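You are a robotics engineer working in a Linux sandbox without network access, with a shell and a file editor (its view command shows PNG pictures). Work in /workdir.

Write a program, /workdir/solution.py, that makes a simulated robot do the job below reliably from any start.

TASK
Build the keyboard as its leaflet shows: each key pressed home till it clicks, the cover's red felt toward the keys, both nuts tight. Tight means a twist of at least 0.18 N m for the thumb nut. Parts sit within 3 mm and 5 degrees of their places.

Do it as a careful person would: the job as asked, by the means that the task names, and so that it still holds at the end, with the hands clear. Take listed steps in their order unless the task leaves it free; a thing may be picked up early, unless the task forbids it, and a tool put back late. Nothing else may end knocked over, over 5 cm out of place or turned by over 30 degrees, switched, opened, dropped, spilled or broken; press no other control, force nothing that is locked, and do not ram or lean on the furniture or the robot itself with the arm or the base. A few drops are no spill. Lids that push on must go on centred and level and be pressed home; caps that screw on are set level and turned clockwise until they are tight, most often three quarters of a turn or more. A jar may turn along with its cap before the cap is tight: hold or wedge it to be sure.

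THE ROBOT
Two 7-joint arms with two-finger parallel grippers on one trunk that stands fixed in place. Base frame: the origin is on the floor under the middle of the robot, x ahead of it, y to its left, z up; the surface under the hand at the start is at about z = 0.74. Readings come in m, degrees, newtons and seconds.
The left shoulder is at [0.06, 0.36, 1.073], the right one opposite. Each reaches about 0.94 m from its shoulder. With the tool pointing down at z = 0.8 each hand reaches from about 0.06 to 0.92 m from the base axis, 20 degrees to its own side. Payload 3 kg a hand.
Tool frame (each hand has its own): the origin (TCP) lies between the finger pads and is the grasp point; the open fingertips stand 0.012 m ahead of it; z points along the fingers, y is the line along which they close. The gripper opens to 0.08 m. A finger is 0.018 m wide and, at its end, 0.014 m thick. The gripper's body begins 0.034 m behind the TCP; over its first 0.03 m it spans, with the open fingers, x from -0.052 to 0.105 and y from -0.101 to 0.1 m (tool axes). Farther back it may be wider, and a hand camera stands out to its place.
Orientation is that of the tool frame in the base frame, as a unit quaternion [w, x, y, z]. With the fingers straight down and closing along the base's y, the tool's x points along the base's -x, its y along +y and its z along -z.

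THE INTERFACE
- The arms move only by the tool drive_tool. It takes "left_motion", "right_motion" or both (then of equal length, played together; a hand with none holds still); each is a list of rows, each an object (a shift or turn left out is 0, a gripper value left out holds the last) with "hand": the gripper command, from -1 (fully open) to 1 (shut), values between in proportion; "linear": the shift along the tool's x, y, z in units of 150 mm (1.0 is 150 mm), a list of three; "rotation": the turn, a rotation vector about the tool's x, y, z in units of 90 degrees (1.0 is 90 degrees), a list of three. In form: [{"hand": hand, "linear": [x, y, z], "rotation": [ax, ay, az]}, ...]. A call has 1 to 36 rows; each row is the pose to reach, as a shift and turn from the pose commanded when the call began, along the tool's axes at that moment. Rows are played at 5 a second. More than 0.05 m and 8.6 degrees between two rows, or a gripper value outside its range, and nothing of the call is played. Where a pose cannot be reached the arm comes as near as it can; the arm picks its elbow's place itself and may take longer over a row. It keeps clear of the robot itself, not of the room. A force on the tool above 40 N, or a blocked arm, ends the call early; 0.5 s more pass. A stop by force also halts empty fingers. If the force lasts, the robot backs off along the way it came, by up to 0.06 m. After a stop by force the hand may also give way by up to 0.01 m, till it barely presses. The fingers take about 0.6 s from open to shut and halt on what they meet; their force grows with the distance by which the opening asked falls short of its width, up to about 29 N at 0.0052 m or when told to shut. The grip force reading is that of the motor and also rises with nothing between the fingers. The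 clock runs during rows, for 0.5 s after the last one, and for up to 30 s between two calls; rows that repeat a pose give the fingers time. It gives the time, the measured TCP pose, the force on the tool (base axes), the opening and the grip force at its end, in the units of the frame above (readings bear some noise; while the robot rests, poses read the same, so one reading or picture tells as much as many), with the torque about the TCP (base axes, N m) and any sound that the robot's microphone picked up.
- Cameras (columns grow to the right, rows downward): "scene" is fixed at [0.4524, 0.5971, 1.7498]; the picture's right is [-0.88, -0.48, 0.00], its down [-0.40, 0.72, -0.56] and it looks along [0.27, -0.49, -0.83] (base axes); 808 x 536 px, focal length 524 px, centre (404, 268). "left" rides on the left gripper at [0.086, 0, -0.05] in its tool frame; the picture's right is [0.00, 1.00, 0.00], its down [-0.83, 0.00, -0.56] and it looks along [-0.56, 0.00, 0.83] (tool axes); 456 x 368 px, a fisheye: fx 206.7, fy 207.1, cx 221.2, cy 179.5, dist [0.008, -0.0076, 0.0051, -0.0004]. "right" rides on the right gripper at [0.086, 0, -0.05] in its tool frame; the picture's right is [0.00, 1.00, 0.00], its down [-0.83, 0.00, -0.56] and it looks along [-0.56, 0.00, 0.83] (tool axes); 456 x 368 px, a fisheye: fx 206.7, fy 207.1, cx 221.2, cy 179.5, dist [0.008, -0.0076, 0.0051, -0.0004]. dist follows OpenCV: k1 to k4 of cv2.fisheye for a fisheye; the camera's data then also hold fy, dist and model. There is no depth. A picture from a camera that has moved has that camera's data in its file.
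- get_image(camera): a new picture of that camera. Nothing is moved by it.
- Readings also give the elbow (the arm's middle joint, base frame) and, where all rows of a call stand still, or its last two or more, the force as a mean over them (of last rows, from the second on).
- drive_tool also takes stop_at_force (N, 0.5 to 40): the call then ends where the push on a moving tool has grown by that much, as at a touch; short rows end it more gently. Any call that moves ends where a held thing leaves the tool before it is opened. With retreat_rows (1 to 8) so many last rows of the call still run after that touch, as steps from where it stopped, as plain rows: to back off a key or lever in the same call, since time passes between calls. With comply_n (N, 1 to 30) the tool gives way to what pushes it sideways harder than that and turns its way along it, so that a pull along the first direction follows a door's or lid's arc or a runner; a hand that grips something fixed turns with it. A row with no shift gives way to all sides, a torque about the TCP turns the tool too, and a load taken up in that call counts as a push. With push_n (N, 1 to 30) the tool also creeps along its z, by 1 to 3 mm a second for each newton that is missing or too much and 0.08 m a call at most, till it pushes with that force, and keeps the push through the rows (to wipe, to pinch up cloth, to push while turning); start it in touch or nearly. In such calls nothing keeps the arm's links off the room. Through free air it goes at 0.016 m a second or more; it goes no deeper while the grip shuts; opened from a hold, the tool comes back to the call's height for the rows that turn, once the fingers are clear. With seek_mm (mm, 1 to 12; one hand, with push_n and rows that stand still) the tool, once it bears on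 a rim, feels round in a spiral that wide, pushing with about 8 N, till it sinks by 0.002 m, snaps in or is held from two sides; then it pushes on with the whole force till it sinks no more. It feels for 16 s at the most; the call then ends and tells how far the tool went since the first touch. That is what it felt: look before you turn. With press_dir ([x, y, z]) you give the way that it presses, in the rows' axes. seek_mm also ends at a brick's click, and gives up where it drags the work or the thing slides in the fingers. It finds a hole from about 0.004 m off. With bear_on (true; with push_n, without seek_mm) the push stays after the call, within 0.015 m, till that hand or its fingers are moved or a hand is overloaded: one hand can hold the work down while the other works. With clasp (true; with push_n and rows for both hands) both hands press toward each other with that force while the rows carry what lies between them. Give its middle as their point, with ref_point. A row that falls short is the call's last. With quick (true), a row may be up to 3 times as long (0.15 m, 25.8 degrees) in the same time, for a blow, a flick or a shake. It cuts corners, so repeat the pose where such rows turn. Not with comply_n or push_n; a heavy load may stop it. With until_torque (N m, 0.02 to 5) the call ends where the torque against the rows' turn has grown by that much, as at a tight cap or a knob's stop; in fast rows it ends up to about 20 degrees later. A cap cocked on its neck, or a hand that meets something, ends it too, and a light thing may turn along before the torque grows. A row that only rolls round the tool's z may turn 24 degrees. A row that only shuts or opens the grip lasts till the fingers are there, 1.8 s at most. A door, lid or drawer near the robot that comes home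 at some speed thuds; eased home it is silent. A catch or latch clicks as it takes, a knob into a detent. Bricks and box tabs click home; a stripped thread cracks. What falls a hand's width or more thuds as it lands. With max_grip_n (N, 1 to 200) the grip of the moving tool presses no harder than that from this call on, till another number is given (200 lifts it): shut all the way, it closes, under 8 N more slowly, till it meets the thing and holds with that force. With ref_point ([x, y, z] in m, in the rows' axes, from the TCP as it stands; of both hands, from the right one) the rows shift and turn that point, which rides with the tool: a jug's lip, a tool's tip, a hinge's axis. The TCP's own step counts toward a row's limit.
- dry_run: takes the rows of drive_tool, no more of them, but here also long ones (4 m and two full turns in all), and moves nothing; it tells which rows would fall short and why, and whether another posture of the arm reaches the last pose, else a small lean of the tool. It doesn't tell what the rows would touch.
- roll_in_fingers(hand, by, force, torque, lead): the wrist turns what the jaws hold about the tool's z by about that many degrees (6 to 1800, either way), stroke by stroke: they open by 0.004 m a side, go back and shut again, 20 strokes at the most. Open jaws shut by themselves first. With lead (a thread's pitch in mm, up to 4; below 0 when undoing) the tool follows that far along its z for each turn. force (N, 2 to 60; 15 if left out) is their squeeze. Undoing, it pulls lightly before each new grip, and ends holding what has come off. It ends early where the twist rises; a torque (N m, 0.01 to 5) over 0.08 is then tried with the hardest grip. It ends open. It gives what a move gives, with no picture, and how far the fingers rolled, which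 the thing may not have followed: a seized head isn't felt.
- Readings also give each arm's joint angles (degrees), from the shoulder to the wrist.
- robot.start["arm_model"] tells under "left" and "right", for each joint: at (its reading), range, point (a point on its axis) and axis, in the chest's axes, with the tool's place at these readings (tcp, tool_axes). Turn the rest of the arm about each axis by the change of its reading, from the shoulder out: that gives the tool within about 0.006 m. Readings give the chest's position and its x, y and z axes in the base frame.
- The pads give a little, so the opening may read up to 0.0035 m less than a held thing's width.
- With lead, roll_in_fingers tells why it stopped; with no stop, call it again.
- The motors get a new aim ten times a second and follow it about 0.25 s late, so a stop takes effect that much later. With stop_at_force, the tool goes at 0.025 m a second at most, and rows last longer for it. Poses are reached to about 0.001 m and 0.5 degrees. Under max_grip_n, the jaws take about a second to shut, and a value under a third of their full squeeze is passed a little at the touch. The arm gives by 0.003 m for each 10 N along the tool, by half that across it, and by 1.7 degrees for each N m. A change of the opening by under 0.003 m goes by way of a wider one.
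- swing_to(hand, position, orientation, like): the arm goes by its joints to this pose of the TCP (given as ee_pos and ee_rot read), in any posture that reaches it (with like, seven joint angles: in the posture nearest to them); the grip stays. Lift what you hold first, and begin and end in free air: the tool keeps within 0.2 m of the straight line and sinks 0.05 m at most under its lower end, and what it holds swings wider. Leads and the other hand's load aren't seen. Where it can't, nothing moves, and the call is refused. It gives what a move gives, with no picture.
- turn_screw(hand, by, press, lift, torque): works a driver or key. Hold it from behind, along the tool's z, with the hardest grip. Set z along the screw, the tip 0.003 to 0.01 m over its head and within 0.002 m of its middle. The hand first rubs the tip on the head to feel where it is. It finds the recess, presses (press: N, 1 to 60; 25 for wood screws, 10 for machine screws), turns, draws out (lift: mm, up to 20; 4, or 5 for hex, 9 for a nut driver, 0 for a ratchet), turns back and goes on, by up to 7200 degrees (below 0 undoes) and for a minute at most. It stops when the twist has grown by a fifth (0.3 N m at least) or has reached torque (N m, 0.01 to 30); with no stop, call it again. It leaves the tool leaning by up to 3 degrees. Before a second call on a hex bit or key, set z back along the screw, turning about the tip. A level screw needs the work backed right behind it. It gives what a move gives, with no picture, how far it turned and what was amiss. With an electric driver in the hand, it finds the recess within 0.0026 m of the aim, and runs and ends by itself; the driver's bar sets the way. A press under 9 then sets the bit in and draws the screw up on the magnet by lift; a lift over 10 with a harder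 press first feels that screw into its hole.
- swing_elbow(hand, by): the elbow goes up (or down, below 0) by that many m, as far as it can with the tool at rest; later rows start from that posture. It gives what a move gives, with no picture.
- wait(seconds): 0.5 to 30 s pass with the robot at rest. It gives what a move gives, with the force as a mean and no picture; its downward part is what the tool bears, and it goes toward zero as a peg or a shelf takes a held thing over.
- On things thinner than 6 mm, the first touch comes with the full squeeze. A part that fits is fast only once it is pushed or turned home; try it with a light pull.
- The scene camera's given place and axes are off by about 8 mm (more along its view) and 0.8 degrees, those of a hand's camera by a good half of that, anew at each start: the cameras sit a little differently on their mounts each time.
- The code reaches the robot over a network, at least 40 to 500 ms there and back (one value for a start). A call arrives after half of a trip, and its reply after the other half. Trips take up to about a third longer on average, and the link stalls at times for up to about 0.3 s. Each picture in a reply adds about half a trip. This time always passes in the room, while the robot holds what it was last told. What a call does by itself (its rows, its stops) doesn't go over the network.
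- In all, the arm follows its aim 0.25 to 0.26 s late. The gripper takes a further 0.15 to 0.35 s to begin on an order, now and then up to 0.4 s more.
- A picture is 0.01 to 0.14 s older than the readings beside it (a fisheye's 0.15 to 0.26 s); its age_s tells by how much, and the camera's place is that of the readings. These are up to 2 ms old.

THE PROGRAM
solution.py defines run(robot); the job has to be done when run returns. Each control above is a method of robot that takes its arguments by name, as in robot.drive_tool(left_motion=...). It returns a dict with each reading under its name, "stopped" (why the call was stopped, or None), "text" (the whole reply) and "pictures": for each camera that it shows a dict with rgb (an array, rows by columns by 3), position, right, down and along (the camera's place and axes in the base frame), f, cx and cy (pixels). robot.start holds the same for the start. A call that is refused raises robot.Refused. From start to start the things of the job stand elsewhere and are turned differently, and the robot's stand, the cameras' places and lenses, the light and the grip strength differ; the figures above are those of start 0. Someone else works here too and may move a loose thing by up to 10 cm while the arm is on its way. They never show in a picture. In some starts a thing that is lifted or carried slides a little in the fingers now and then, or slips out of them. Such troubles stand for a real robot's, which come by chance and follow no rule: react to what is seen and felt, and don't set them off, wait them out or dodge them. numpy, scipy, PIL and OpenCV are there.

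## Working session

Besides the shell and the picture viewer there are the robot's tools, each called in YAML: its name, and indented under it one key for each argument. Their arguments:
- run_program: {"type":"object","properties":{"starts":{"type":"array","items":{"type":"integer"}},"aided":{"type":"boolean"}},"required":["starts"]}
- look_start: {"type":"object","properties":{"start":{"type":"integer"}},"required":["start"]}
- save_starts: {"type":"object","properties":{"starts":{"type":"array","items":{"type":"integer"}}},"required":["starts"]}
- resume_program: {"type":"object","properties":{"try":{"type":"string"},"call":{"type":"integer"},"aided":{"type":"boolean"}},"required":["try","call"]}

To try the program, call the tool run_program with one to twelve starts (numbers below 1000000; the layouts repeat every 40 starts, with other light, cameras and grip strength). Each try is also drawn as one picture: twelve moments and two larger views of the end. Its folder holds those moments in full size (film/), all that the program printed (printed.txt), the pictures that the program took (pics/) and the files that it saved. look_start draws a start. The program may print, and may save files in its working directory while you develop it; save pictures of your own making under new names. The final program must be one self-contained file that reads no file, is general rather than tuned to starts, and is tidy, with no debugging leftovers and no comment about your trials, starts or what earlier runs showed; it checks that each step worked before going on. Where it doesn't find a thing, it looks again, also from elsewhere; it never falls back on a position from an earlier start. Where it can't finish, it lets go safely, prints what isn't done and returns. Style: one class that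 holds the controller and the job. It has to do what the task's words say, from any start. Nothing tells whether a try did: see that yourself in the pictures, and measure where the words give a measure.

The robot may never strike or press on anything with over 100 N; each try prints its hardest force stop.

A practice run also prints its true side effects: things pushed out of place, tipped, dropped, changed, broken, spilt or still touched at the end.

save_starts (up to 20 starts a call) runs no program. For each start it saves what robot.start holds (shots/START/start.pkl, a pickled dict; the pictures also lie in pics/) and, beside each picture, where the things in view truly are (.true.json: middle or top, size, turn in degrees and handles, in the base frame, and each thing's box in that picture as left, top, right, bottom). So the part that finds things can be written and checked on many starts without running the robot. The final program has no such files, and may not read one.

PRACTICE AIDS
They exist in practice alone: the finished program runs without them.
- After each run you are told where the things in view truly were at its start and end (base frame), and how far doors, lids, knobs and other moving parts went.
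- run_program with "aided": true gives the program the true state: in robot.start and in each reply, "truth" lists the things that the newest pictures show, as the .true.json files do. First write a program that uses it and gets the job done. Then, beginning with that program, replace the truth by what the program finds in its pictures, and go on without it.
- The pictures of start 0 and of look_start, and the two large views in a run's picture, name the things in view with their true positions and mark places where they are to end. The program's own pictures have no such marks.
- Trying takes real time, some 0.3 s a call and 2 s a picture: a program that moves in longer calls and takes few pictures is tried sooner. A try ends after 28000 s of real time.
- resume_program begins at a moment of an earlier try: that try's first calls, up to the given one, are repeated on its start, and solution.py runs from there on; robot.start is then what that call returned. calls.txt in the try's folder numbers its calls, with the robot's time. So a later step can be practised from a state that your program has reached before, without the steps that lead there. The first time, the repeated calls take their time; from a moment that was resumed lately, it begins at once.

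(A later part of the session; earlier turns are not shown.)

```bash
cd /workdir; sed -n 1,470p src/i_job.py
```

```text
# ---------------------------------------------------------------- the controller and the job

PARKED = {hand: shift([0.38, 0.48 * side, 1.0]) @ POINTING_DOWN for hand, side in SIDE.items()}
# How far above its seat a part first meets the case, and from where down its pins, slot or studs guide it.
ENTRY = {"white": (9.4 * MM, 7.8 * MM), "black": (18 * MM, 16 * MM), "cover": (21 * MM, 14 * MM), "nut": (11 * MM, 7.5 * MM)}
SEARCH_STEPS = np.array([(0, 0, 0), (0, 0, 0), (1.2, 0, 0), (-1.2, 0, 0), (0, 0.9, 0), (0, -0.9, 0)]) * MM
SLOT_STEPS = np.array([(0, -0.5, 0), (0, -0.5, 0), (0, 0.6, 0), (0, -1.6, 0)]) * MM
BLACK_NOSE = np.array([-38.3, 0, -15]) * MM
THREAD_PITCH, THREAD_TURNS, TIGHT = 0.9 * MM, 6.5, 0.28
SURVEY_OFFSETS = ((0, 0), (50, 70), (-50, -70), (60, -40), (-30, 45))


class Setback(Exception):
    """Something did not go as planned; the step may be tried again."""


class Surprise(Setback):
    """A setback that was only seen: the hands have not touched anything."""


class Builder:
    """Drives the robot and keeps track of the case, the loose parts and the steps that are done."""

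    def __init__(self, robot):
        self.robot, self.state = robot, robot.start
        self.mounts = {hand: np.eye(4) for hand in SIDE}
        self.bench = self.anchor = self.case = self.ground = None
        self.loose, self.seated, self.lost_at = [], [], []
        # Poses at which a part turned out not to be, at which one could not be got at, and at which the tool did badly.
        self.doubted, self.stuck, self.misses = [], [], []
        self.held = self.dropped = None
        self.unlatched, self.clicked = 0, False
        self.survey_offsets = itertools.cycle(SURVEY_OFFSETS)

    # ------------------------------------------------------------ readings and plain moves

    def tool(self, hand):
        w, x, y, z = self.state[f"{hand}_ee_rot"]
        pose = shift(self.state[f"{hand}_ee_pos"])
        pose[:3, :3] = Rotation.from_quat([x, y, z, w]).as_matrix()
        return pose

    def width(self, hand):
        return self.state[f"{hand}_width"]

    def rows(self, hand, poses):
        steps = inverse(self.tool(hand)) @ np.array(poses)
        return [{"linear": (step[:3, 3] / 0.15).tolist(), "rotation": (turn_of(step) / 90).tolist()} for step in steps]

    def command(self, control, **arguments):
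        """Calls one of the robot's controls and heeds what it heard and felt; says whether it was stopped early."""
        try:
            self.state = control(**arguments)
        except self.robot.Refused as refusal:
            raise Setback(f"the robot refused a move ({refusal})") from None
        heard, held = str(self.state.get("heard")), self.held
        self.unlatched = max(self.unlatched + heard.count("pop") - heard.count("snap"), 0)
        self.clicked |= "snap" in heard
        if held and self.width(held.hand) < held.width - 3.5 * MM:
            self.lost_at.append(self.tool(held.hand)[:3, 3])
            self.held, self.dropped = None, held.name
            raise Setback(f"the {held.name} left the fingers")
        return bool(self.state.get("stopped"))

    def drive(self, hand, rows, **options):
        return self.command(self.robot.drive_tool, **{f"{hand}_motion": rows}, **options)

    def open_to(self, hand, opening, **options):
        self.drive(hand, [{"hand": float(np.clip(1 - 2 * opening / OPEN, -1, 1))}], **options)

    def glide(self, hand, target):
        """Moves through free air, starting and ending softly."""
        path = way_points(hand, self.tool(hand), target)
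        degrees = sum(gap(a, b)[1] for a, b in zip(path, path[1:]))
        for end in (path[len(path) // 2], target) if degrees > 165 else (target,):
            distance, turned = gap(self.tool(hand), end)
            shares = np.linspace(0, 1, 2 + int(1.5 * max(distance / 0.07, turned / 17, 0.7)))[1:]
            rows = self.rows(hand, between(hand, self.tool(hand), end, shares ** 2 * (3 - 2 * shares)))
            if self.drive(hand, rows + rows[-1:] * 3, quick=True):
                raise Setback(f"the {hand} arm was stopped on its way")
        if np.greater(gap(self.tool(hand), target), (12 * MM, 5)).any():
            raise Setback(f"the {hand} arm fell short")

    def align(self, hand, target, tolerance):
        """Takes out what is left between the tool and a near pose."""
        for _ in range(4):
            distance, degrees = gap(self.tool(hand), target)
            if distance < tolerance and degrees < tolerance / MM:
                return
            share = 0.7 if distance < 2 * MM else 1
            self.drive(hand, self.rows(hand, between(hand, self.tool(hand), target, [share] * 2)))

    def feel(self, hand, offset, force, pace=2.5 * MM, slow_for=15 * MM):
        """Shifts the tool, the last part slowly, and stops at a touch; says whether it touched."""
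        length = np.linalg.norm(offset)
        fast = max(length - slow_for, 0)
        marks = np.concatenate([np.linspace(0, fast, 1 + int(np.ceil(fast / (5 * MM))))[1:],
                                np.linspace(fast, length, 2 + int((length - fast) / pace))[1:], [length]])
        poses = [shift(unit(offset) * mark) @ self.tool(hand) for mark in marks]
        return self.drive(hand, self.rows(hand, poses), stop_at_force=force)

    def ease(self, hand, target, pace, force=3):
        """Moves the tool slowly to a near pose and stops at a light touch; says whether it touched."""
        distance, degrees = gap(self.tool(hand), target)
        shares = np.linspace(0, 1, 2 + min(int(max(distance, degrees * MM) / pace), 33))[1:]
        return self.drive(hand, self.rows(hand, between(hand, self.tool(hand), target, [*shares, 1])), stop_at_force=force)

    def rise(self, hand, offset):
        """Takes the tool straight away from where it worked."""
        self.glide(hand, shift(offset) @ self.tool(hand))

    def can_follow(self, hand, corners):
        """Whether the arm can go through the given poses from where it is."""
        poses = [self.tool(hand)]
        for corner in corners:
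            poses += list(between(hand, poses[-1], corner, (0.25, 0.5, 0.75, 1)))
        rows, last = self.rows(hand, poses[1:]), np.zeros(3)
        for row in rows:
            rotation = np.array(row["rotation"])
            last = min(rotation, rotation - 4 * unit(rotation), key=lambda r: np.linalg.norm(r - last))
            row["rotation"] = last.tolist()
        try:
            return f"{hand} hand would fall short" not in self.robot.dry_run(**{f"{hand}_motion": rows})
        except self.robot.Refused:
            return False

    def route(self, hand, start, target, chart):
        load = carry(self.held.pose, KINDS[self.held.name].shape.points) if self.held and self.held.hand == hand else None
        return find_route(chart, hand, start, target, self.width(hand), load)

    def travel(self, hand, target):
        """Brings the tool to a pose by a way that is clear of all that is known."""
        self.clear_other(hand)
        corners = self.route(hand, self.tool(hand), target, self.chart())
        if corners is None:
            raise Setback(f"no free way for the {hand} hand")
        for corner in corners:
            self.glide(hand, corner)

    def park(self, hand):
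        if gap(self.tool(hand), PARKED[hand])[0] > 0.02:
            for corner in self.route(hand, self.tool(hand), PARKED[hand], self.chart()) or [
                    shift([-0.05, 0, 0.08]) @ self.tool(hand), PARKED[hand]]:
                self.glide(hand, corner)

    def clear_other(self, hand):
        self.park("left" if hand == "right" else "right")

    # ------------------------------------------------------------ what is where

    def built(self):
        """The solids of the case and of what is already in it."""
        return [(CASE, self.case)] + [(KINDS[name].shape, self.case @ seat) for name, seat in self.seated]

    def assembly(self):
        """The same as one solid, in the axes of the case."""
        return assembled([(CASE, np.eye(4))] + [(KINDS[name].shape, seat) for name, seat in self.seated])

    def bulk(self):
        return [(CASE_BULK, self.case)] + self.built()[1:]

    def others(self, without=None):
        return [(KINDS[part.name].shape, part.pose) for part in self.loose if part is not without]

    def solids(self, without=None):
        return self.built() + [(BOARD, self.bench)] + self.others(without)

    def fixtures(self):
        """What may hide a loose part, other than loose parts."""
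        return self.bulk() + [(STAND, self.bench), (BOARD, shift(-2 * MM * Z) @ self.bench)]

    def blockers(self, point, without=None):
        near = [(shape, pose) for shape, pose in self.others(without) if np.linalg.norm(pose[:3, 3] - point) < 0.15]
        return self.fixtures() + near

    def chart(self, without=None, steps=None):
        """The heights of all things but one, with the given steps taken as done."""
        members = [(FURNITURE, self.bench), (CASE_BULK, self.case)]
        members += [(KINDS[name].shape, self.case @ seat) for name, seat in (self.seated if steps is None else steps)]
        shunned = [pose[:3, 3] for pose in self.stuck + self.doubted * any(self.missing().values())]
        return make_chart(draw_heights(members + self.others(without)), self.bench, shunned)

    def neighbours(self, part, within):
        """The loose parts that come near a part, the nearest first."""
        found = [(apart(KINDS[other.name].shape, other.pose, part), other) for other in self.loose if other is not part]
        return [other for distance, other in sorted(found, key=lambda each: each[0]) if distance < within]

    def times_stuck(self, part):
        return sum(gap(part.pose, pose)[0] < 10 * MM for pose in self.stuck)

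    def missing(self):
        """How many parts of each family are neither in place nor known to lie anywhere."""
        names = [name for name, _ in self.seated] + [part.name for part in self.loose]
        return {family: sum(name in NAMES[family] for name, _ in STEPS) - sum(name in NAMES[family] for name in names)
                for family in FOOTPRINTS}

    # ------------------------------------------------------------ looking

    def photograph(self, hand):
        """Takes a picture once the arm has come to rest."""
        for _ in range(4):
            before = self.tool(hand)
            self.command(self.robot.wait, seconds=0.5)
            if np.less(gap(before, self.tool(hand)), (0.6 * MM, 0.2)).all():
                break
        picture = self.robot.get_image(camera=hand)["pictures"][hand]
        return make_view(picture, self.mounts[hand], self.tool(hand), self.width(hand))

    def look(self, hands, point, toward, distance, yaw=None):
        """Takes a picture of a point from about a direction, with the hand that does it best; or None."""
        chart, options = self.chart(), []
        for hand in hands:
            idle = gap(self.tool(hand), PARKED[hand])[0] < 0.02
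            options += [(cost + idle, hand, tool) for cost, tool in itertools.islice(
                view_options(chart, hand, self.tool(hand), point, toward, distance, yaw), 12)]
        for _, hand, tool in sorted(options, key=lambda option: option[0]):
            corners = self.route(hand, self.tool(hand), tool, chart)
            self.clear_other(hand)
            if corners and self.can_follow(hand, corners):
                for corner in corners:
                    self.glide(hand, corner)
                if self.width(hand) < OPEN - 4 * MM:
                    self.open_to(hand, OPEN)
                return self.photograph(hand)
        return None

    def find_case(self):
        """Looks for the case from where the hands are, and then from other places."""
        spots = []
        for x in (0.48, 0.56, 0.4, 0.62, 0.5):
            spots += [spot_case(self.photograph(hand), np.array([0.7, 0, CASE_Z]), 0.16, 0.3) for hand in SIDE]
            spots.sort(key=lambda spot: spot.score)
            if (spots[-1].score > 0.3 or len(spots) > 4) and self.measure_case(spots.pop().pose):
                return
            for hand, side in SIDE.items():
                self.glide(hand, shift([x, 0.22 * side, 1.0]) @ POINTING_DOWN)
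        raise Setback("the case was not found")

    def measure_case(self, guess):
        """Measures the case, and with it how each camera really sits on its hand; says whether it was there."""
        self.bench, self.case, sightings = guess, guess, []
        for hand, side in SIDE.items():
            for yaw, distance in ((0, 0.19), (-80 * side, 0.17), (-35 * side, 0.21), (30 * side, 0.2)):
                if sum(sighting[0] == hand for sighting in sightings) < 3:
                    view = self.look([hand], carry(guess, 20 * MM * Y), turn(Z, yaw)[:3, :3] @ [-0.45, 0, 1], distance, yaw)
                    borne, pose = sight_case(view, guess) if view else (0, None)
                    if borne > 0.42:
                        sightings.append((hand, view.given, inverse(view.pose) @ pose))
        if {sighting[0] for sighting in sightings} != set(SIDE):
            for hand in SIDE:
                self.park(hand)
            return False
        self.case, self.mounts = solve_mounts(sightings, guess)
        self.bench = self.anchor = self.case
        self.ground = draw_heights([(BOARD, self.bench)])
        return True

    def check_case(self):
        """Looks at the case with a free hand, and finds it again if it has been moved."""
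        hands = [hand for hand in SIDE if not self.held or hand != self.held.hand]
        views = self.weighed([self.look(hands, carry(self.case, 20 * MM * Y), [-0.6, side, 1], 0.21) for side in (0.3, -0.3)])
        borne, pose = resight_case(views, self.assembly(), self.case) if views else (0, None)
        if borne > 0.42:
            self.case = self.anchor = pose

    def weighed(self, views):
        """The views that could be taken, each with its evidence of loose parts."""
        views = [view for view in views if view]
        for view in views:
            weigh_evidence(view, self.bench, self.bulk())
        return views

    def finds(self, views, grid, wanted, without=None):
        known = [part for part in self.loose if part is not without]
        found = search(views, grid, self.ground, self.fixtures(), known, wanted) if views else []
        return [part for part in found if part.borne > 0.8 * SURE[KINDS[part.name].family]
                or all(gap(part.pose, pose)[0] > 10 * MM for pose in self.doubted)]

    def survey(self):
        """Looks over the whole table for the parts that are missing, from other places each time."""
        views, offset = [], next(self.survey_offsets)
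        for hand, side in SIDE.items():
            for x, y in ((50, 85), (50, 250), (50, 410), (-185, 410), (-185, 250), (-185, 85)):
                point = carry(self.bench, np.array([x + offset[0], 20 + side * y + offset[1], -14]) * MM)
                views.append(self.look([hand], point, [-0.45, 0, 1], 0.23, yaw=0))
        grid = carry(self.bench, plan_grid(np.array([-0.07, 0.02, 0]), 0.33, 0.58, 2 * MM))
        self.take_in(self.finds(self.weighed(views), grid, self.missing()))

    def search_case(self):
        """Looks for the dropped part on the case."""
        middle = carry(self.case, np.array([10, 20, 15]) * MM)
        views = self.weighed([self.look(SIDE, middle + 0.06 * np.multiply(toward, [0, 1, 0]), toward, 0.17)
                              for toward in ([-0.6, 0.3, 1], [0.25, 0.5, 1], [-0.6, -0.3, 1], [0.25, -0.5, 1])])
        part = views and find_perched(views, self.dropped, middle, 0.15, 0.2, self.solids())
        if part:
            self.loose.append(part)

    def look_for_missing(self, rounds):
        """Looks where things went missing, then on the case, and then everywhere."""
        places, self.lost_at = self.lost_at, []
        for place, toward in itertools.product(places, ([-0.3, 0, 1], [-0.3, 0.5, 1], [-0.3, -0.5, 1])):
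            if any(self.missing().values()):
                point = place * [1, 1, 0] + BOARD_Z * Z
                views = self.weighed([self.look(SIDE, point, toward, 0.23)])
                self.take_in(self.finds(views, plan_grid(point, 0.22, 0.22, 2 * MM), self.missing()))
        if self.dropped and self.missing()[KINDS[self.dropped].family]:
            self.search_case()
        for _ in range(rounds):
            if any(self.missing().values()):
                self.survey()

    def take_in(self, parts):
        """Adds parts to the known ones; those that the pictures leave in doubt get a closer look at once."""
        self.loose += parts
        for part in parts:
            if part.borne < 1.1 * SURE[KINDS[part.name].family] or part.inside < 0.5:
                with contextlib.suppress(Setback):
                    self.inspect(part)

    def forget(self, part):
        self.loose = [other for other in self.loose if other is not part]

    def lose(self, part):
        """Gives up a part's place as wrong; it is to be looked for again."""
        self.forget(part)
        self.doubted.append(part.pose)
        self.lost_at.append(part.pose[:3, 3])

    def check_neighbours(self, views, part):
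        """Makes sure that the other parts in view are still where they were."""
        gone = [other for other in self.loose if other is not part and has_gone(views, other)
                and all(gap(other.pose, pose)[0] > 4 * MM for pose in self.doubted)]
        for other in gone:
            self.lose(other)
        if gone:
            raise Surprise(f"a {gone[0].name} has been moved")

    def inspect(self, part):
        """Looks at a part closely from two sides, or from more if in doubt, to be sure what it is and how it lies."""
        kind, point, views, found = KINDS[part.name], part.pose[:3, 3], [], []
        yaw, sure = heading(long_axis(kind, part.pose)), SURE[kind.family]
        by_case = apart(CASE_BULK, self.case, part) < 8 * MM
        perched = part.perched or (by_case and self.dropped in NAMES[kind.family])
        grounds = [self.ground, draw_heights(self.solids(part))] if by_case or self.neighbours(part, 3 * MM) else [self.ground]
        for stage in range(3):
            sides = viewing_sides(kind, found[0].pose if found and stage == 2 else part.pose)[stage]
            more = self.weighed([self.look(SIDE, point, Z + 0.55 * side, 0.11 + 0.45 * kind.size.max()) for side in sides])
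            if not more:
                continue
            views += more
            found = [identify(views, kind.family, point, yaw, ground, self.blockers(point, part), part) for ground in grounds]
            if max(each.borne for each in found) < 0.55 and not part.perched:
                found += self.finds(views, plan_grid(point, 0.11, 0.11, 2 * MM), {kind.family: 1}, part)
            found = sorted([each for each in found if credible(each) and each.borne > 0.6 * sure], key=lambda each: -each.score)
            if not perched and (not found or (found[0].borne > sure and found[0].lead > 0.03)):
                break
        if perched and views:
            name = self.dropped if self.dropped in NAMES[kind.family] else part.name
            found += filter(None, [find_perched(views, name, point, 0.09, 0.09, self.solids(part), [part.pose])])
        found = [each for each in found if all(gap(each.pose, pose)[0] > 9 * MM for _, pose in self.others(part))]
        if not found:
            self.lose(part)
            raise Surprise(f"the {part.name} is no longer where it was")
        best = max(found, key=lambda each: each.score - 0.08 * each.perched)
        if best.name == "no-notch key" and best.pose[:3, 0] @ part.pose[:3, 0] < 0:
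            best.pose = best.pose @ turn(Z, 180)
        vars(part).update(vars(best), inspected=True, views=views)
        self.check_neighbours(views, part)

    def confirm(self, hand, part):
        """Checks from above a part that it still lies as it did; gives the small change of its pose."""
        view, = self.weighed([self.photograph(hand)])
        blockers = self.blockers(part.pose[:3, 3], part)
        alone = fit_resting([view], part.name, part.pose, self.ground, blockers)
        if has_gone([view], part) or np.greater(gap(alone, part.pose), (3 * MM, 6 if part.name != "nut" else 180)).any():
            part.inspected = False
            raise Surprise(f"the {part.name} has been moved")
        self.check_neighbours([view], part)
        before, part.pose = part.pose, fit_resting(part.views + [view], part.name, part.pose, self.ground, blockers)
        return shift(part.pose[:3, 3] - before[:3, 3]) if part.name == "nut" else part.pose @ inverse(before)

    def sight_load(self, just_taken=False):
        """Measures how the held part sits in the fingers; gives the picture."""
        held = self.held
        view, narrower, firmness = self.photograph(held.hand), held.width - self.width(held.hand), 0.15
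        if held.name == "black key" and held.width < 13 * MM and narrower > 0.45 * MM:
            # Its sides taper toward the top, so the opening tells how far it has sunk.
            held.gripped = shift(-5 * narrower * view.tool[2, :3]) @ held.gripped
            held.width, firmness = held.width - narrower, 0
        held.pose, slid = fit_held(view, held.name, held.gripped, just_taken, firmness)
        if slid:
            held.gripped = held.pose
        return view

    def sight_seat(self, view):
        """Measures the case again, in the same picture as the part over it."""
        shape, blockers = self.assembly(), [(KINDS[self.held.name].shape, view.tool @ self.held.pose)]
        pose = fit([view], shape, self.case, (3, 3, 0.25, 0.2, 0.2, 1), (6, 4, 3, 2, 1.5), blockers, prior=self.anchor)
        if support([view], shape, pose, blockers)[0] < 0.38:
            raise Setback("the case is not where it was")
        self.case = pose

    # ------------------------------------------------------------ handling a part

    def choose_move(self, part, seat, direct=True):
        """The best move for a part that the arm can really make, or None."""
        scene, chart = Record(chart=self.chart(part), thorough=True), self.chart()
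        moves = (move for move in good_moves(scene, part.name, part.pose, seat, direct)
                 if all(np.greater(gap(move.tool, miss), (6 * MM, 12)).any() for miss in self.misses[-4:]))
        for move in itertools.islice(moves, 14):
            hand, hover, above = move.hand, shift(move.lift) @ move.tool, shift(40 * MM * Z) @ move.release
            corners = find_route(chart, hand, self.tool(hand), hover, move.opening)
            self.clear_other(hand)
            if corners and self.can_follow(hand, corners + [move.tool, hover, above, move.release]):
                return move
        return None

    def shy_away(self, hand, tool, lift, part):
        """Gives up a way to a part on which the hand has touched something, and looks at what lies beside it."""
        self.misses.append(tool)
        self.glide(hand, shift(lift) @ tool)
        for other in self.neighbours(part, 30 * MM):
            with contextlib.suppress(Setback):
                self.inspect(other)
        raise Setback(f"the hand touched something on its way to the {part.name}")

    def grip(self, part, move):
        """Comes down on a part and shuts the fingers on it."""
        hand, grips = move.hand, grips_of(part.name)
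        self.travel(hand, shift(move.lift) @ move.tool)
        tool = self.confirm(hand, part) @ move.tool
        self.open_to(hand, move.opening)
        self.align(hand, shift(move.lift) @ tool, 1.2 * MM)
        touched = self.feel(hand, -move.lift, 4)
        part.inspected = False
        if touched and gap(self.tool(hand), tool)[0] > 2 * MM:
            self.shy_away(hand, tool, move.lift, part)
        if not touched:
            self.align(hand, tool, 0.8 * MM)
        self.open_to(hand, 0, max_grip_n=200)
        if not -3 * MM < self.width(hand) - grips.width[move.index] < 1.5 * MM:
            self.misses.append(tool)
            self.open_to(hand, move.opening)
            self.rise(hand, move.lift)
            raise Setback(f"the fingers did not get the {part.name} squarely")
        self.forget(part)
        miss = inverse(tool) @ self.tool(hand)
        pose = inverse(grips.pose[move.index] @ shift(miss[:3, 3] * [1, 0, 1]) @ turn(Y, turn_of(miss)[1]))
        self.held = Record(hand=hand, name=part.name, width=self.width(hand), pose=pose, gripped=pose)

    def pick(self, part, move):
        self.grip(part, move)
        hand, clear = move.hand, shift(move.lift) @ self.tool(move.hand)
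        if part.perched and self.feel(hand, 14 * MM * Z, 8, pace=2 * MM):
            self.let_go(RELEASE, part.pose, perched=True)
            self.glide(hand, clear)
            raise Setback(f"the {part.name} is stuck")
        self.glide(hand, clear)
        self.sight_load(just_taken=True)

    def let_go(self, spare, pose, perched=False):
        """Opens the fingers on the held part, which from then on counts as lying at a pose."""
        held, self.held = self.held, None
        part = Record(name=held.name, pose=pose, inside=0.8, inspected=False, perched=perched, rivals={}, views=[])
        self.loose.append(part)
        if perched:
            self.dropped = held.name
        self.open_to(held.hand, held.width + spare)
```

```bash
cd /workdir; sed -n 470,885p src/i_job.py
```

```text
        self.open_to(held.hand, held.width + spare)
        return part

    def set_down(self, goal, posed):
        """Lets the held part down till it stands as posed, from where it is to come to rest at goal."""
        held = self.held
        self.travel(held.hand, shift(30 * MM * Z) @ posed @ inverse(held.pose))
        self.sight_load()
        self.glide(held.hand, shift(12 * MM * Z) @ posed @ inverse(held.pose))
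        self.feel(held.hand, -16 * MM * Z, 2, pace=1.2 * MM, slow_for=10 * MM)
        part = self.let_go(10 * MM, goal)
        lift = way_out(self.chart(part), held.hand, self.tool(held.hand), self.width(held.hand), KINDS[part.name].shape, goal)
        self.rise(held.hand, 55 * MM * Z if lift is None else lift)

    def put_aside(self):
        """Sets the held part down on the nearest free spot, whichever way it can."""
        held, scene = self.held, Record(chart=self.chart())
        grip, near = inverse(held.pose), self.tool(held.hand)[:3, 3]
        as_held = spun(np.eye(4), self.tool(held.hand) @ held.pose)
        rests = RESTS[KINDS[held.name].family] + [(rest, 0) for rest in (turn(X, 90), turn(X, -90), turn(X, 180), as_held)]
        for rest, slack in rests:
            goals, tools, costs = set_down_options(scene, held.name, held.hand, rest, slack, [grip], held.width, near)
            if (rest @ grip)[2, 2] < -0.45 and costs.min(initial=np.inf) < np.inf:
                return self.set_down(goals[costs.argmin()], tools[costs.argmin(), 0] @ held.pose)
        raise Setback(f"no place to set the {held.name} down")

    def make_move(self, part, move):
        self.pick(part, move)
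        if move.goal is not None:
            self.set_down(move.goal, move.release @ inverse(grips_of(part.name).pose[move.index]))

    def clear_around(self, part):
        """Takes the nearest neighbour that can be gripped away from a part."""
        for other in self.neighbours(part, 0.09):
            self.inspect(other)
            move = self.choose_move(other, self.case @ STEPS[last_step(other.name)][1], direct=False)
            if move:
                return self.make_move(other, move)

    def nudge(self, part):
        """Pushes a part a little way toward where it can be gripped."""
        push = best_push(Record(chart=self.chart(part), misses=self.misses[-4:]), part.name, part.pose)
        if push is None:
            self.stuck.append(part.pose)
            part.inspected = False
            if part.borne < 0.8 * SURE[KINDS[part.name].family] or part.perched:
                self.lose(part)
            elif self.times_stuck(part) > 1:
                self.clear_around(part)
            raise Surprise(f"no way to get at the {part.name}")
        hand = push.hand
        self.travel(hand, shift(push.lift) @ push.tool)
        tool = self.confirm(hand, part) @ push.tool
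        self.open_to(hand, push.opening)
        self.align(hand, shift(push.lift) @ tool, 1.2 * MM)
        part.inspected = False
        if self.feel(hand, -push.lift, 4) and gap(self.tool(hand), tool)[0] > 3 * MM:
            self.shy_away(hand, tool, push.lift, part)
        if push.manner != "drag":
            self.align(hand, tool, 0.8 * MM)
            self.feel(hand, push.stroke, 6, pace=4 * MM)
            self.feel(hand, -3 * MM * push.way, 6)
        elif self.feel(hand, -5 * MM * Z, 3, pace=MM):
            poses = [shift(share * push.stroke) @ self.tool(hand) for share in np.linspace(-0.1, 1, 23).clip(0)]
            self.drive(hand, self.rows(hand, poses), push_n=4, press_dir=(-self.tool(hand)[2, :3]).tolist())
        part.pose = push.outcome if push.length <= LONGEST_PUSH else shift(LONGEST_PUSH * push.way) @ part.pose
        self.rise(hand, push.lift)

    def carry_on(self, part, seat, direct=True):
        """Makes one move with a part; says whether it is now held ready for its seat."""
        move = self.choose_move(part, seat, direct)
        if move is None:
            self.nudge(part)
        else:
            self.make_move(part, move)
        return self.held is not None

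    # ------------------------------------------------------------ putting a part in its place

    def seat_pose(self, seat):
        """The tool's pose with the held part in its seat."""
        held, grip = self.held, inverse(self.held.pose)
        if held.name == "nut":
            spin = seat_options(Record(chart=self.chart()), "nut", self.case @ seat, grip[None], np.array([held.width]))[held.hand][1][0]
            seat = seat @ turn(Z, spin)
        return self.case @ seat @ grip

    def sink(self, hand, target):
        """Lets the tool down gently to a pose, yielding to what guides it; says whether it got there."""
        for _ in range(5):
            before = self.tool(hand)[:3, 3]
            stopped, way = self.ease(hand, target, 0.7 * MM), target[:3, 3] - before
            done = self.tool(hand)[:3, 3] - before
            if not stopped or done[2] - way[2] < 0.5 * MM:
                return True
            if done[2] > -0.4 * MM:
                break
            force = np.array(self.state[f"{hand}_wrist_force"]) * [1, 1, 0]
            aside = 0.7 * MM * unit(force) * (np.linalg.norm(force) > 1.5)
            target = shift(done - way * done[2] / way[2] + aside) @ target
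            if aside.any():
                self.drive(hand, self.rows(hand, [shift(aside) @ self.tool(hand)]))
        return False

    def drop_in(self, hand, target, lift):
        """Lets the held part straight down over its pins or studs."""
        over = shift((ENTRY[KINDS[self.held.name].family][0] + 3 * MM) * Z) @ target
        if not self.feel(hand, over[:3, 3] - self.tool(hand)[:3, 3], 3, pace=1.5 * MM, slow_for=8 * MM):
            self.align(hand, over, 0.7 * MM)
            self.sink(hand, shift(lift * Z) @ target)

    def slot_in(self, hand, target, lift):
        """Dips a black key's nose into its slot, feels for the slot's front end, and lets the tail down from there."""
        rearward, nose = self.case[:3, 0], carry(target @ self.held.pose, BLACK_NOSE)
        tipped = shift(nose) @ turn(self.case[:3, 1], -7) @ shift(-nose) @ target
        over = shift(3 * MM * rearward + 21 * MM * Z) @ tipped
        if self.ease(hand, over, 1.5 * MM):
            return
        for aside in np.outer((0, -0.8, 0.8), MM * self.case[:3, 1]):
            self.align(hand, shift(aside) @ over, 0.6 * MM)
            self.ease(hand, shift(aside - 7 * MM * Z) @ over, 0.55 * MM, force=2)
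            if over[2, 3] - self.tool(hand)[2, 3] > 5.3 * MM:
                break
        else:
            return
        if self.ease(hand, shift(aside - 7 * MM * Z - 10 * MM * rearward) @ over, 0.4 * MM):
            target = shift(aside + ((self.tool(hand) - tipped)[:3, 3] @ rearward + 1.5 * MM) * rearward) @ target
            if self.sink(hand, shift(max(lift, 14 * MM) * Z) @ target) and lift < 13 * MM:
                self.sink(hand, shift(lift * Z) @ target)

    def aim(self, seat, hover):
        """Looks at the held part over its seat; gives the tool's pose that would put it there."""
        held, hand = self.held, self.held.hand
        for _ in range(2):
            self.sight_seat(self.sight_load())
            part = inverse(self.case) @ self.tool(hand) @ held.pose
            target = self.case @ seat @ turn(Z, heading(part[:3, 0]) if held.name == "nut" else 0) @ inverse(held.pose)
            if np.less(gap(self.tool(hand), hover @ target), (5 * MM, 3)).all():
                break
            self.glide(hand, hover @ target)
        return target

    def lower_in(self, seat):
        """Lowers the held part into its place as far as the fingers can go; gives how far above its seat it then is."""
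        held, hand, black = self.held, self.held.hand, self.held.name == "black key"
        entry, caught = ENTRY[KINDS[held.name].family]
        hover = shift(max(entry + 9 * MM, 24 * MM) * Z)
        self.travel(hand, hover @ self.seat_pose(seat))
        for step in SLOT_STEPS if black else SEARCH_STEPS:
            target = self.aim(shift(step) @ seat, hover)
            lift = release_height(self.chart(), target[None], held.width)[0]
            if lift > caught + 0.4 * MM:
                raise Setback(f"the {held.name} sits too deep in the fingers")
            if black:
                self.slot_in(hand, target, lift)
            else:
                self.align(hand, hover @ target, 1.5 * MM)
                self.drop_in(hand, target, lift)
            if step.any() and held.name in ("nut", "cover") and self.tool(hand)[2, 3] - target[2, 3] > caught:
                self.drive(hand, [{}] * 2, push_n=6, seek_mm=3, press_dir=(-self.tool(hand)[2, :3]).tolist())
            height = self.tool(hand)[2, 3] - target[2, 3]
            if height < max(lift + 0.4 * MM, caught) and gap(self.tool(hand), target)[1] < 2.5:
                return height
            if not black and 0.8 * MM < height - entry < 4 * MM:
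                held.gripped = shift((entry - height) * self.tool(hand)[2, :3]) @ held.pose
            self.rise(hand, max(hover[2, 3] - height, 0) * Z)
            self.glide(hand, hover @ target)
        raise Setback(f"the {held.name} does not go into its place")

    def press(self, name, seat, force):
        """Presses a part down with the shut fingers; gives how far above its seat it stays."""
        chart, options = self.chart(), []
        top = KINDS[name].shape.corners[:, 2].max()
        places = ((0, -4), (-30, -4), (-38, 0)) if KINDS[name].family == "white" else ((0, 0),)
        for (rank, place), yaw, pitch, hand in itertools.product(enumerate(places), (0, 180, 90, -90), PITCHES[:9], SIDE):
            tip = np.array([9 * np.sign(-pitch), 0, 12.4]) * MM
            tool = (self.case @ seat @ shift([place[0] * MM, place[1] * MM, top]) @ turn(Z, yaw)
                    @ POINTING_DOWN @ turn(Y, pitch) @ shift(-tip))
            distance, degrees = gap(tool, self.tool(hand))
            options.append((arm_strain(hand, tool[None])[0] + abs(pitch) / 16 + 2 * rank + 3 * (yaw % 180 > 0)
                            + distance / 0.15 + degrees / 90, hand, tool))
        for cost, hand, tool in sorted(options, key=lambda option: option[0]):
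            if cost < np.inf and room(chart, (shift(2 * MM * Z) @ tool)[None], 0)[0] > 0.5 * MM:
                self.open_to(hand, 0)
                self.travel(hand, shift(16 * MM * Z) @ tool)
                touched = self.feel(hand, -(19 + 0.4 * force) * MM * Z, force, pace=1.2 * MM, slow_for=12 * MM)
                height = self.tool(hand)[2, 3] - tool[2, 3]
                self.rise(hand, 30 * MM * Z)
                return height if touched else -np.inf
        raise Setback(f"no way to press the {name}")

    def press_home(self, part, seat):
        """Presses a part that lies on its seat, and makes sure that it is all the way down."""
        part.inspected, height = False, self.press(part.name, seat, 7)
        if HOME < height < 4 * MM:
            height = self.press(part.name, seat, 15)
        if abs(height) > HOME:
            part.pose = shift(np.clip(height, 0, 12 * MM) * Z) @ self.case @ seat
            raise Setback(f"the {part.name} is not home")
        if part.name == "no-notch key" and not self.clicked:
            self.press(part.name, seat, 15)
        if part.name == "no-notch key" and not self.clicked:
            part.pose, part.inspected = self.case @ seat @ turn(Z, 180), True
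            raise Setback(f"the {part.name} does not click this way round")
        self.forget(part)

    def latch_keys(self):
        """Presses the keys again, the latest first, while one has not clicked or has popped up again."""
        for name, seat in self.seated[::-1]:
            if self.unlatched and name.endswith("key"):
                self.press(name, seat, 15)
        if self.unlatched:
            print("A key is down but was not heard to click.")
        self.unlatched = 0

    def turning_range(self, hand, axis):
        """How far the tool can go round a stud from where it is: clockwise and back, in degrees."""
        chart, tool, limits = self.chart(), self.tool(hand), []
        for way in (-1, 1):
            spins = way * np.arange(0, 331, 10)
            tools = np.array([shift(axis) @ turn(Z, spin) @ shift(-axis) @ tool for spin in spins])
            good = (arm_strain(hand, tools) < np.inf) & (room(chart, tools, 34 * MM) > 0) & (abs(wrist_roll(hand, tools)) < 125)
            limits.append(spins[max(np.argmin(np.append(good[1:], False)), 0)])
        return limits

    def swing(self, hand, axis, degrees, pace, lead=0.0, **options):
        """Turns the tool about an upright axis, pace degrees a row; says whether it was stopped."""
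        spins = np.linspace(0, degrees, 2 + int(abs(degrees) / pace))[1:]
        poses = [shift(axis + lead * spin / 360 * Z) @ turn(Z, spin) @ shift(-axis) @ self.tool(hand) for spin in spins]
        return self.drive(hand, self.rows(hand, poses + poses[-1:]), **options)

    def screw_down(self, seat, travel):
        """Turns the held nut clockwise, stroke by stroke, till it is tight; it has about travel to go down.

        It is run down with a light grip, and tightened with a firm one till the twist stops three strokes in a row.
        """
        hand, axis = self.held.hand, (self.case @ seat)[:3, 3]
        start, opening = self.tool(hand), self.held.width + 9 * MM
        low, high = self.turning_range(hand, axis)
        high = min(high, max(low + 180, 0))
        low, spin, turned, firm, stops = max(low, high - 180), 0, 0, False, 0
        if high - low < 20:
            self.rise(hand, 30 * MM * Z)
            raise Setback("there is no room to turn the nut with this grip")
        while True:
            self.open_to(hand, 0, max_grip_n=200 if firm else 12)
            if not self.held and abs(self.width(hand) - 24.5 * MM) > 3.5 * MM:
                self.open_to(hand, opening)
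                self.rise(hand, 30 * MM * Z)
                raise Setback("the nut is not on its stud")
            before = self.tool(hand)
            if firm:
                growth = max(TIGHT - self.state[f"{hand}_moment"][2], 0.1)
                stopped = self.swing(hand, axis, max(low - spin, -100), 3, until_torque=growth)
            else:
                stopped = self.swing(hand, axis, low - spin, 16, THREAD_PITCH, quick=True, until_torque=0.1)
            stroke = (upright_yaw(before) - upright_yaw(self.tool(hand)) + 10) % 360 - 10
            turned, stops = turned + stroke, stops + 1 if firm and stopped else 0
            firm = stopped or turned > THREAD_TURNS * 360
            if self.held:
                part = self.let_go(9 * MM, self.case @ seat, perched=True)
            else:
                self.open_to(hand, opening)
            if stops == 3 or turned > 2 * THREAD_TURNS * 360:
                self.rise(hand, 30 * MM * Z)
                if stops < 3:
                    raise Setback("the nut does not get tight")
                return part
            if self.swing(hand, axis, high - spin + stroke, 22, quick=True):
                raise Setback("the fingers met something beside the nut")
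            spin, sunk = high, min(THREAD_PITCH * turned / 360, travel)
            self.align(hand, shift(axis - sunk * Z) @ turn(Z, spin) @ shift(-axis) @ start, 0.9 * MM)

    def install(self, name, seat):
        """Puts the held part in its place and makes sure that it is home."""
        hand, height = self.held.hand, self.lower_in(seat)
        if name == "nut":
            part = self.screw_down(seat, height)
        else:
            part = self.let_go(RELEASE, self.case @ seat, perched=True)
            self.rise(hand, 18 * MM * Z)
        self.press_home(part, seat)

    def finish_in_place(self, part, seat):
        """Brings a part home that already lies over its pins or its stud."""
        if part.name == "nut":
            move = self.choose_move(part, seat)
            if move is None or move.goal is not None:
                raise Setback("no way to grip the nut on its stud")
            self.grip(part, move)
            part = self.screw_down(seat, max(part.pose[2, 3] - (self.case @ seat)[2, 3], 0))
        self.press_home(part, seat)

    # ------------------------------------------------------------ the job

    def next_part(self, name):
        """The loose part that is most likely of the named kind, looked at closely."""
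        def doubt(part):
            margin = part.score - part.rivals[name].score if name in part.rivals else 0.3 * (part.name != name)
            return (not part.perched, margin * (1 if part.inspected else 0.2) + 0.001 * (part.name != name),
                    self.times_stuck(part), np.linalg.norm(part.pose[:3, 3] - self.case[:3, 3]))

        while True:
            parts = [part for part in self.loose if KINDS[part.name].family == KINDS[name].family]
            if not parts or (self.dropped and self.missing()[KINDS[self.dropped].family] > 0):
                raise Surprise(f"a {name} is missing")
            part = min(parts, key=doubt)
            if part.inspected:
                part.name, part.pose = name, part.rivals[name].pose if part.name != name else part.pose
                return part
            self.inspect(part)

    def hemmed_in(self):
        """The parts on the case, and those behind it that could not be fetched once the keys before them are in."""
        found = []
        for part in self.loose:
            if (part.perched or carry(inverse(self.case), part.pose[:3, 3])[0] > 0.08) and self.times_stuck(part) < 4:
                index = last_step(part.name)
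                scene = Record(chart=self.chart(part, STEPS[:index]), thorough=False)
                if part.perched or not any(good_moves(scene, part.name, part.pose, self.case @ STEPS[index][1])):
                    found.append((part, self.case @ STEPS[index][1]))
        return found

    def back_off(self, hand):
        """Takes a hand away from what it is close to, and sets a twisted arm straight."""
        chart, ways = self.chart(), (Z, unit(Z - self.case[:3, 0]), unit(0.2 * Z - self.case[:3, 0]))
        tools = np.array([shift(length * MM * way) @ self.tool(hand) for length in (0, 40, 80, 130) for way in ways])
        clear = np.flatnonzero(room(chart, tools, self.width(hand)) > 12 * MM)
        if len(clear) and clear[0]:
            self.glide(hand, tools[clear[0]])
        if abs(self.state[f"{hand}_joint angles"][4]) > 110:
            self.rise(hand, np.array([-0.08, 0, 0.12]))
            self.command(self.robot.swing_to, hand=hand, position=PARKED[hand][:3, 3].tolist(),
                         orientation=[0, 0, 1, 0], like=self.robot.start[f"{hand}_joint angles"])

    def recover(self, setback):
        """Gets back to a state from which the job can go on, with both hands empty."""
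        for attempt in range(4):
            print(f"Setback: {setback}")
            try:
                if not attempt and not isinstance(setback, Surprise):
                    for hand in SIDE:
                        self.back_off(hand)
                    self.check_case()
                if self.held and attempt < 2:
                    self.put_aside()
                elif self.held:
                    hand = self.held.hand
                    self.feel(hand, -0.12 * Z, 3)
                    self.let_go(10 * MM, self.tool(hand) @ self.held.pose, perched=True)
                for hand in SIDE:
                    self.back_off(hand)
                return self.look_for_missing(rounds=1)
            except Setback as another:
                setback = another

    def make_room(self):
        """Brings the parts that are hard to get at into the open while the case is still empty."""
        for attempt in range(18):
            parts = self.hemmed_in()
            if not parts:
                return
            part, seat = parts[attempt // 3 % len(parts)]
            try:
                if not part.inspected:
                    self.inspect(part)
                self.carry_on(part, seat, direct=False)
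                if any(other is part for other in self.loose):
                    self.inspect(part)
            except Setback as setback:
                self.recover(setback)

    def lies_over(self, part, seat):
        offset = inverse(self.case @ seat) @ part.pose
        if part.name == "nut":
            return np.linalg.norm(offset[:2, 3]) < 3 * MM and angle(offset[:3, 2], Z) < 10
        return np.less(gap(offset, np.eye(4)), (5 * MM, 3)).all()

    def do_step(self, name, seat):
        self.unlatched, self.clicked, tries_in_place = int(name.endswith("key")), False, 0
        for _ in range(30):
            try:
                part = self.next_part(name)
                tries_in_place = (tries_in_place + 1) % 3 if self.lies_over(part, seat) else 0
                if tries_in_place:
                    self.finish_in_place(part, seat)
                elif self.carry_on(part, self.case @ seat):
                    self.install(name, seat)
                else:
                    continue
                self.seated.append((name, seat))
                self.dropped = None
                return
            except Setback as setback:
                self.recover(setback)
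        raise Setback(f"gave up on the {name}")

    def build(self):
        try:
            self.find_case()
            self.look_for_missing(rounds=3)
            self.make_room()
            for name, seat in STEPS:
                self.do_step(name, seat)
                self.latch_keys()
        except Setback as setback:
            print(f"Stopped: {setback}. Not done: {', '.join(name for name, _ in STEPS[len(self.seated):])}.")
        for hand in SIDE:
            try:
                self.park(hand)
            except Setback as setback:
                print(f"Setback: {setback}")


def run(robot):
    Builder(robot).build()
```

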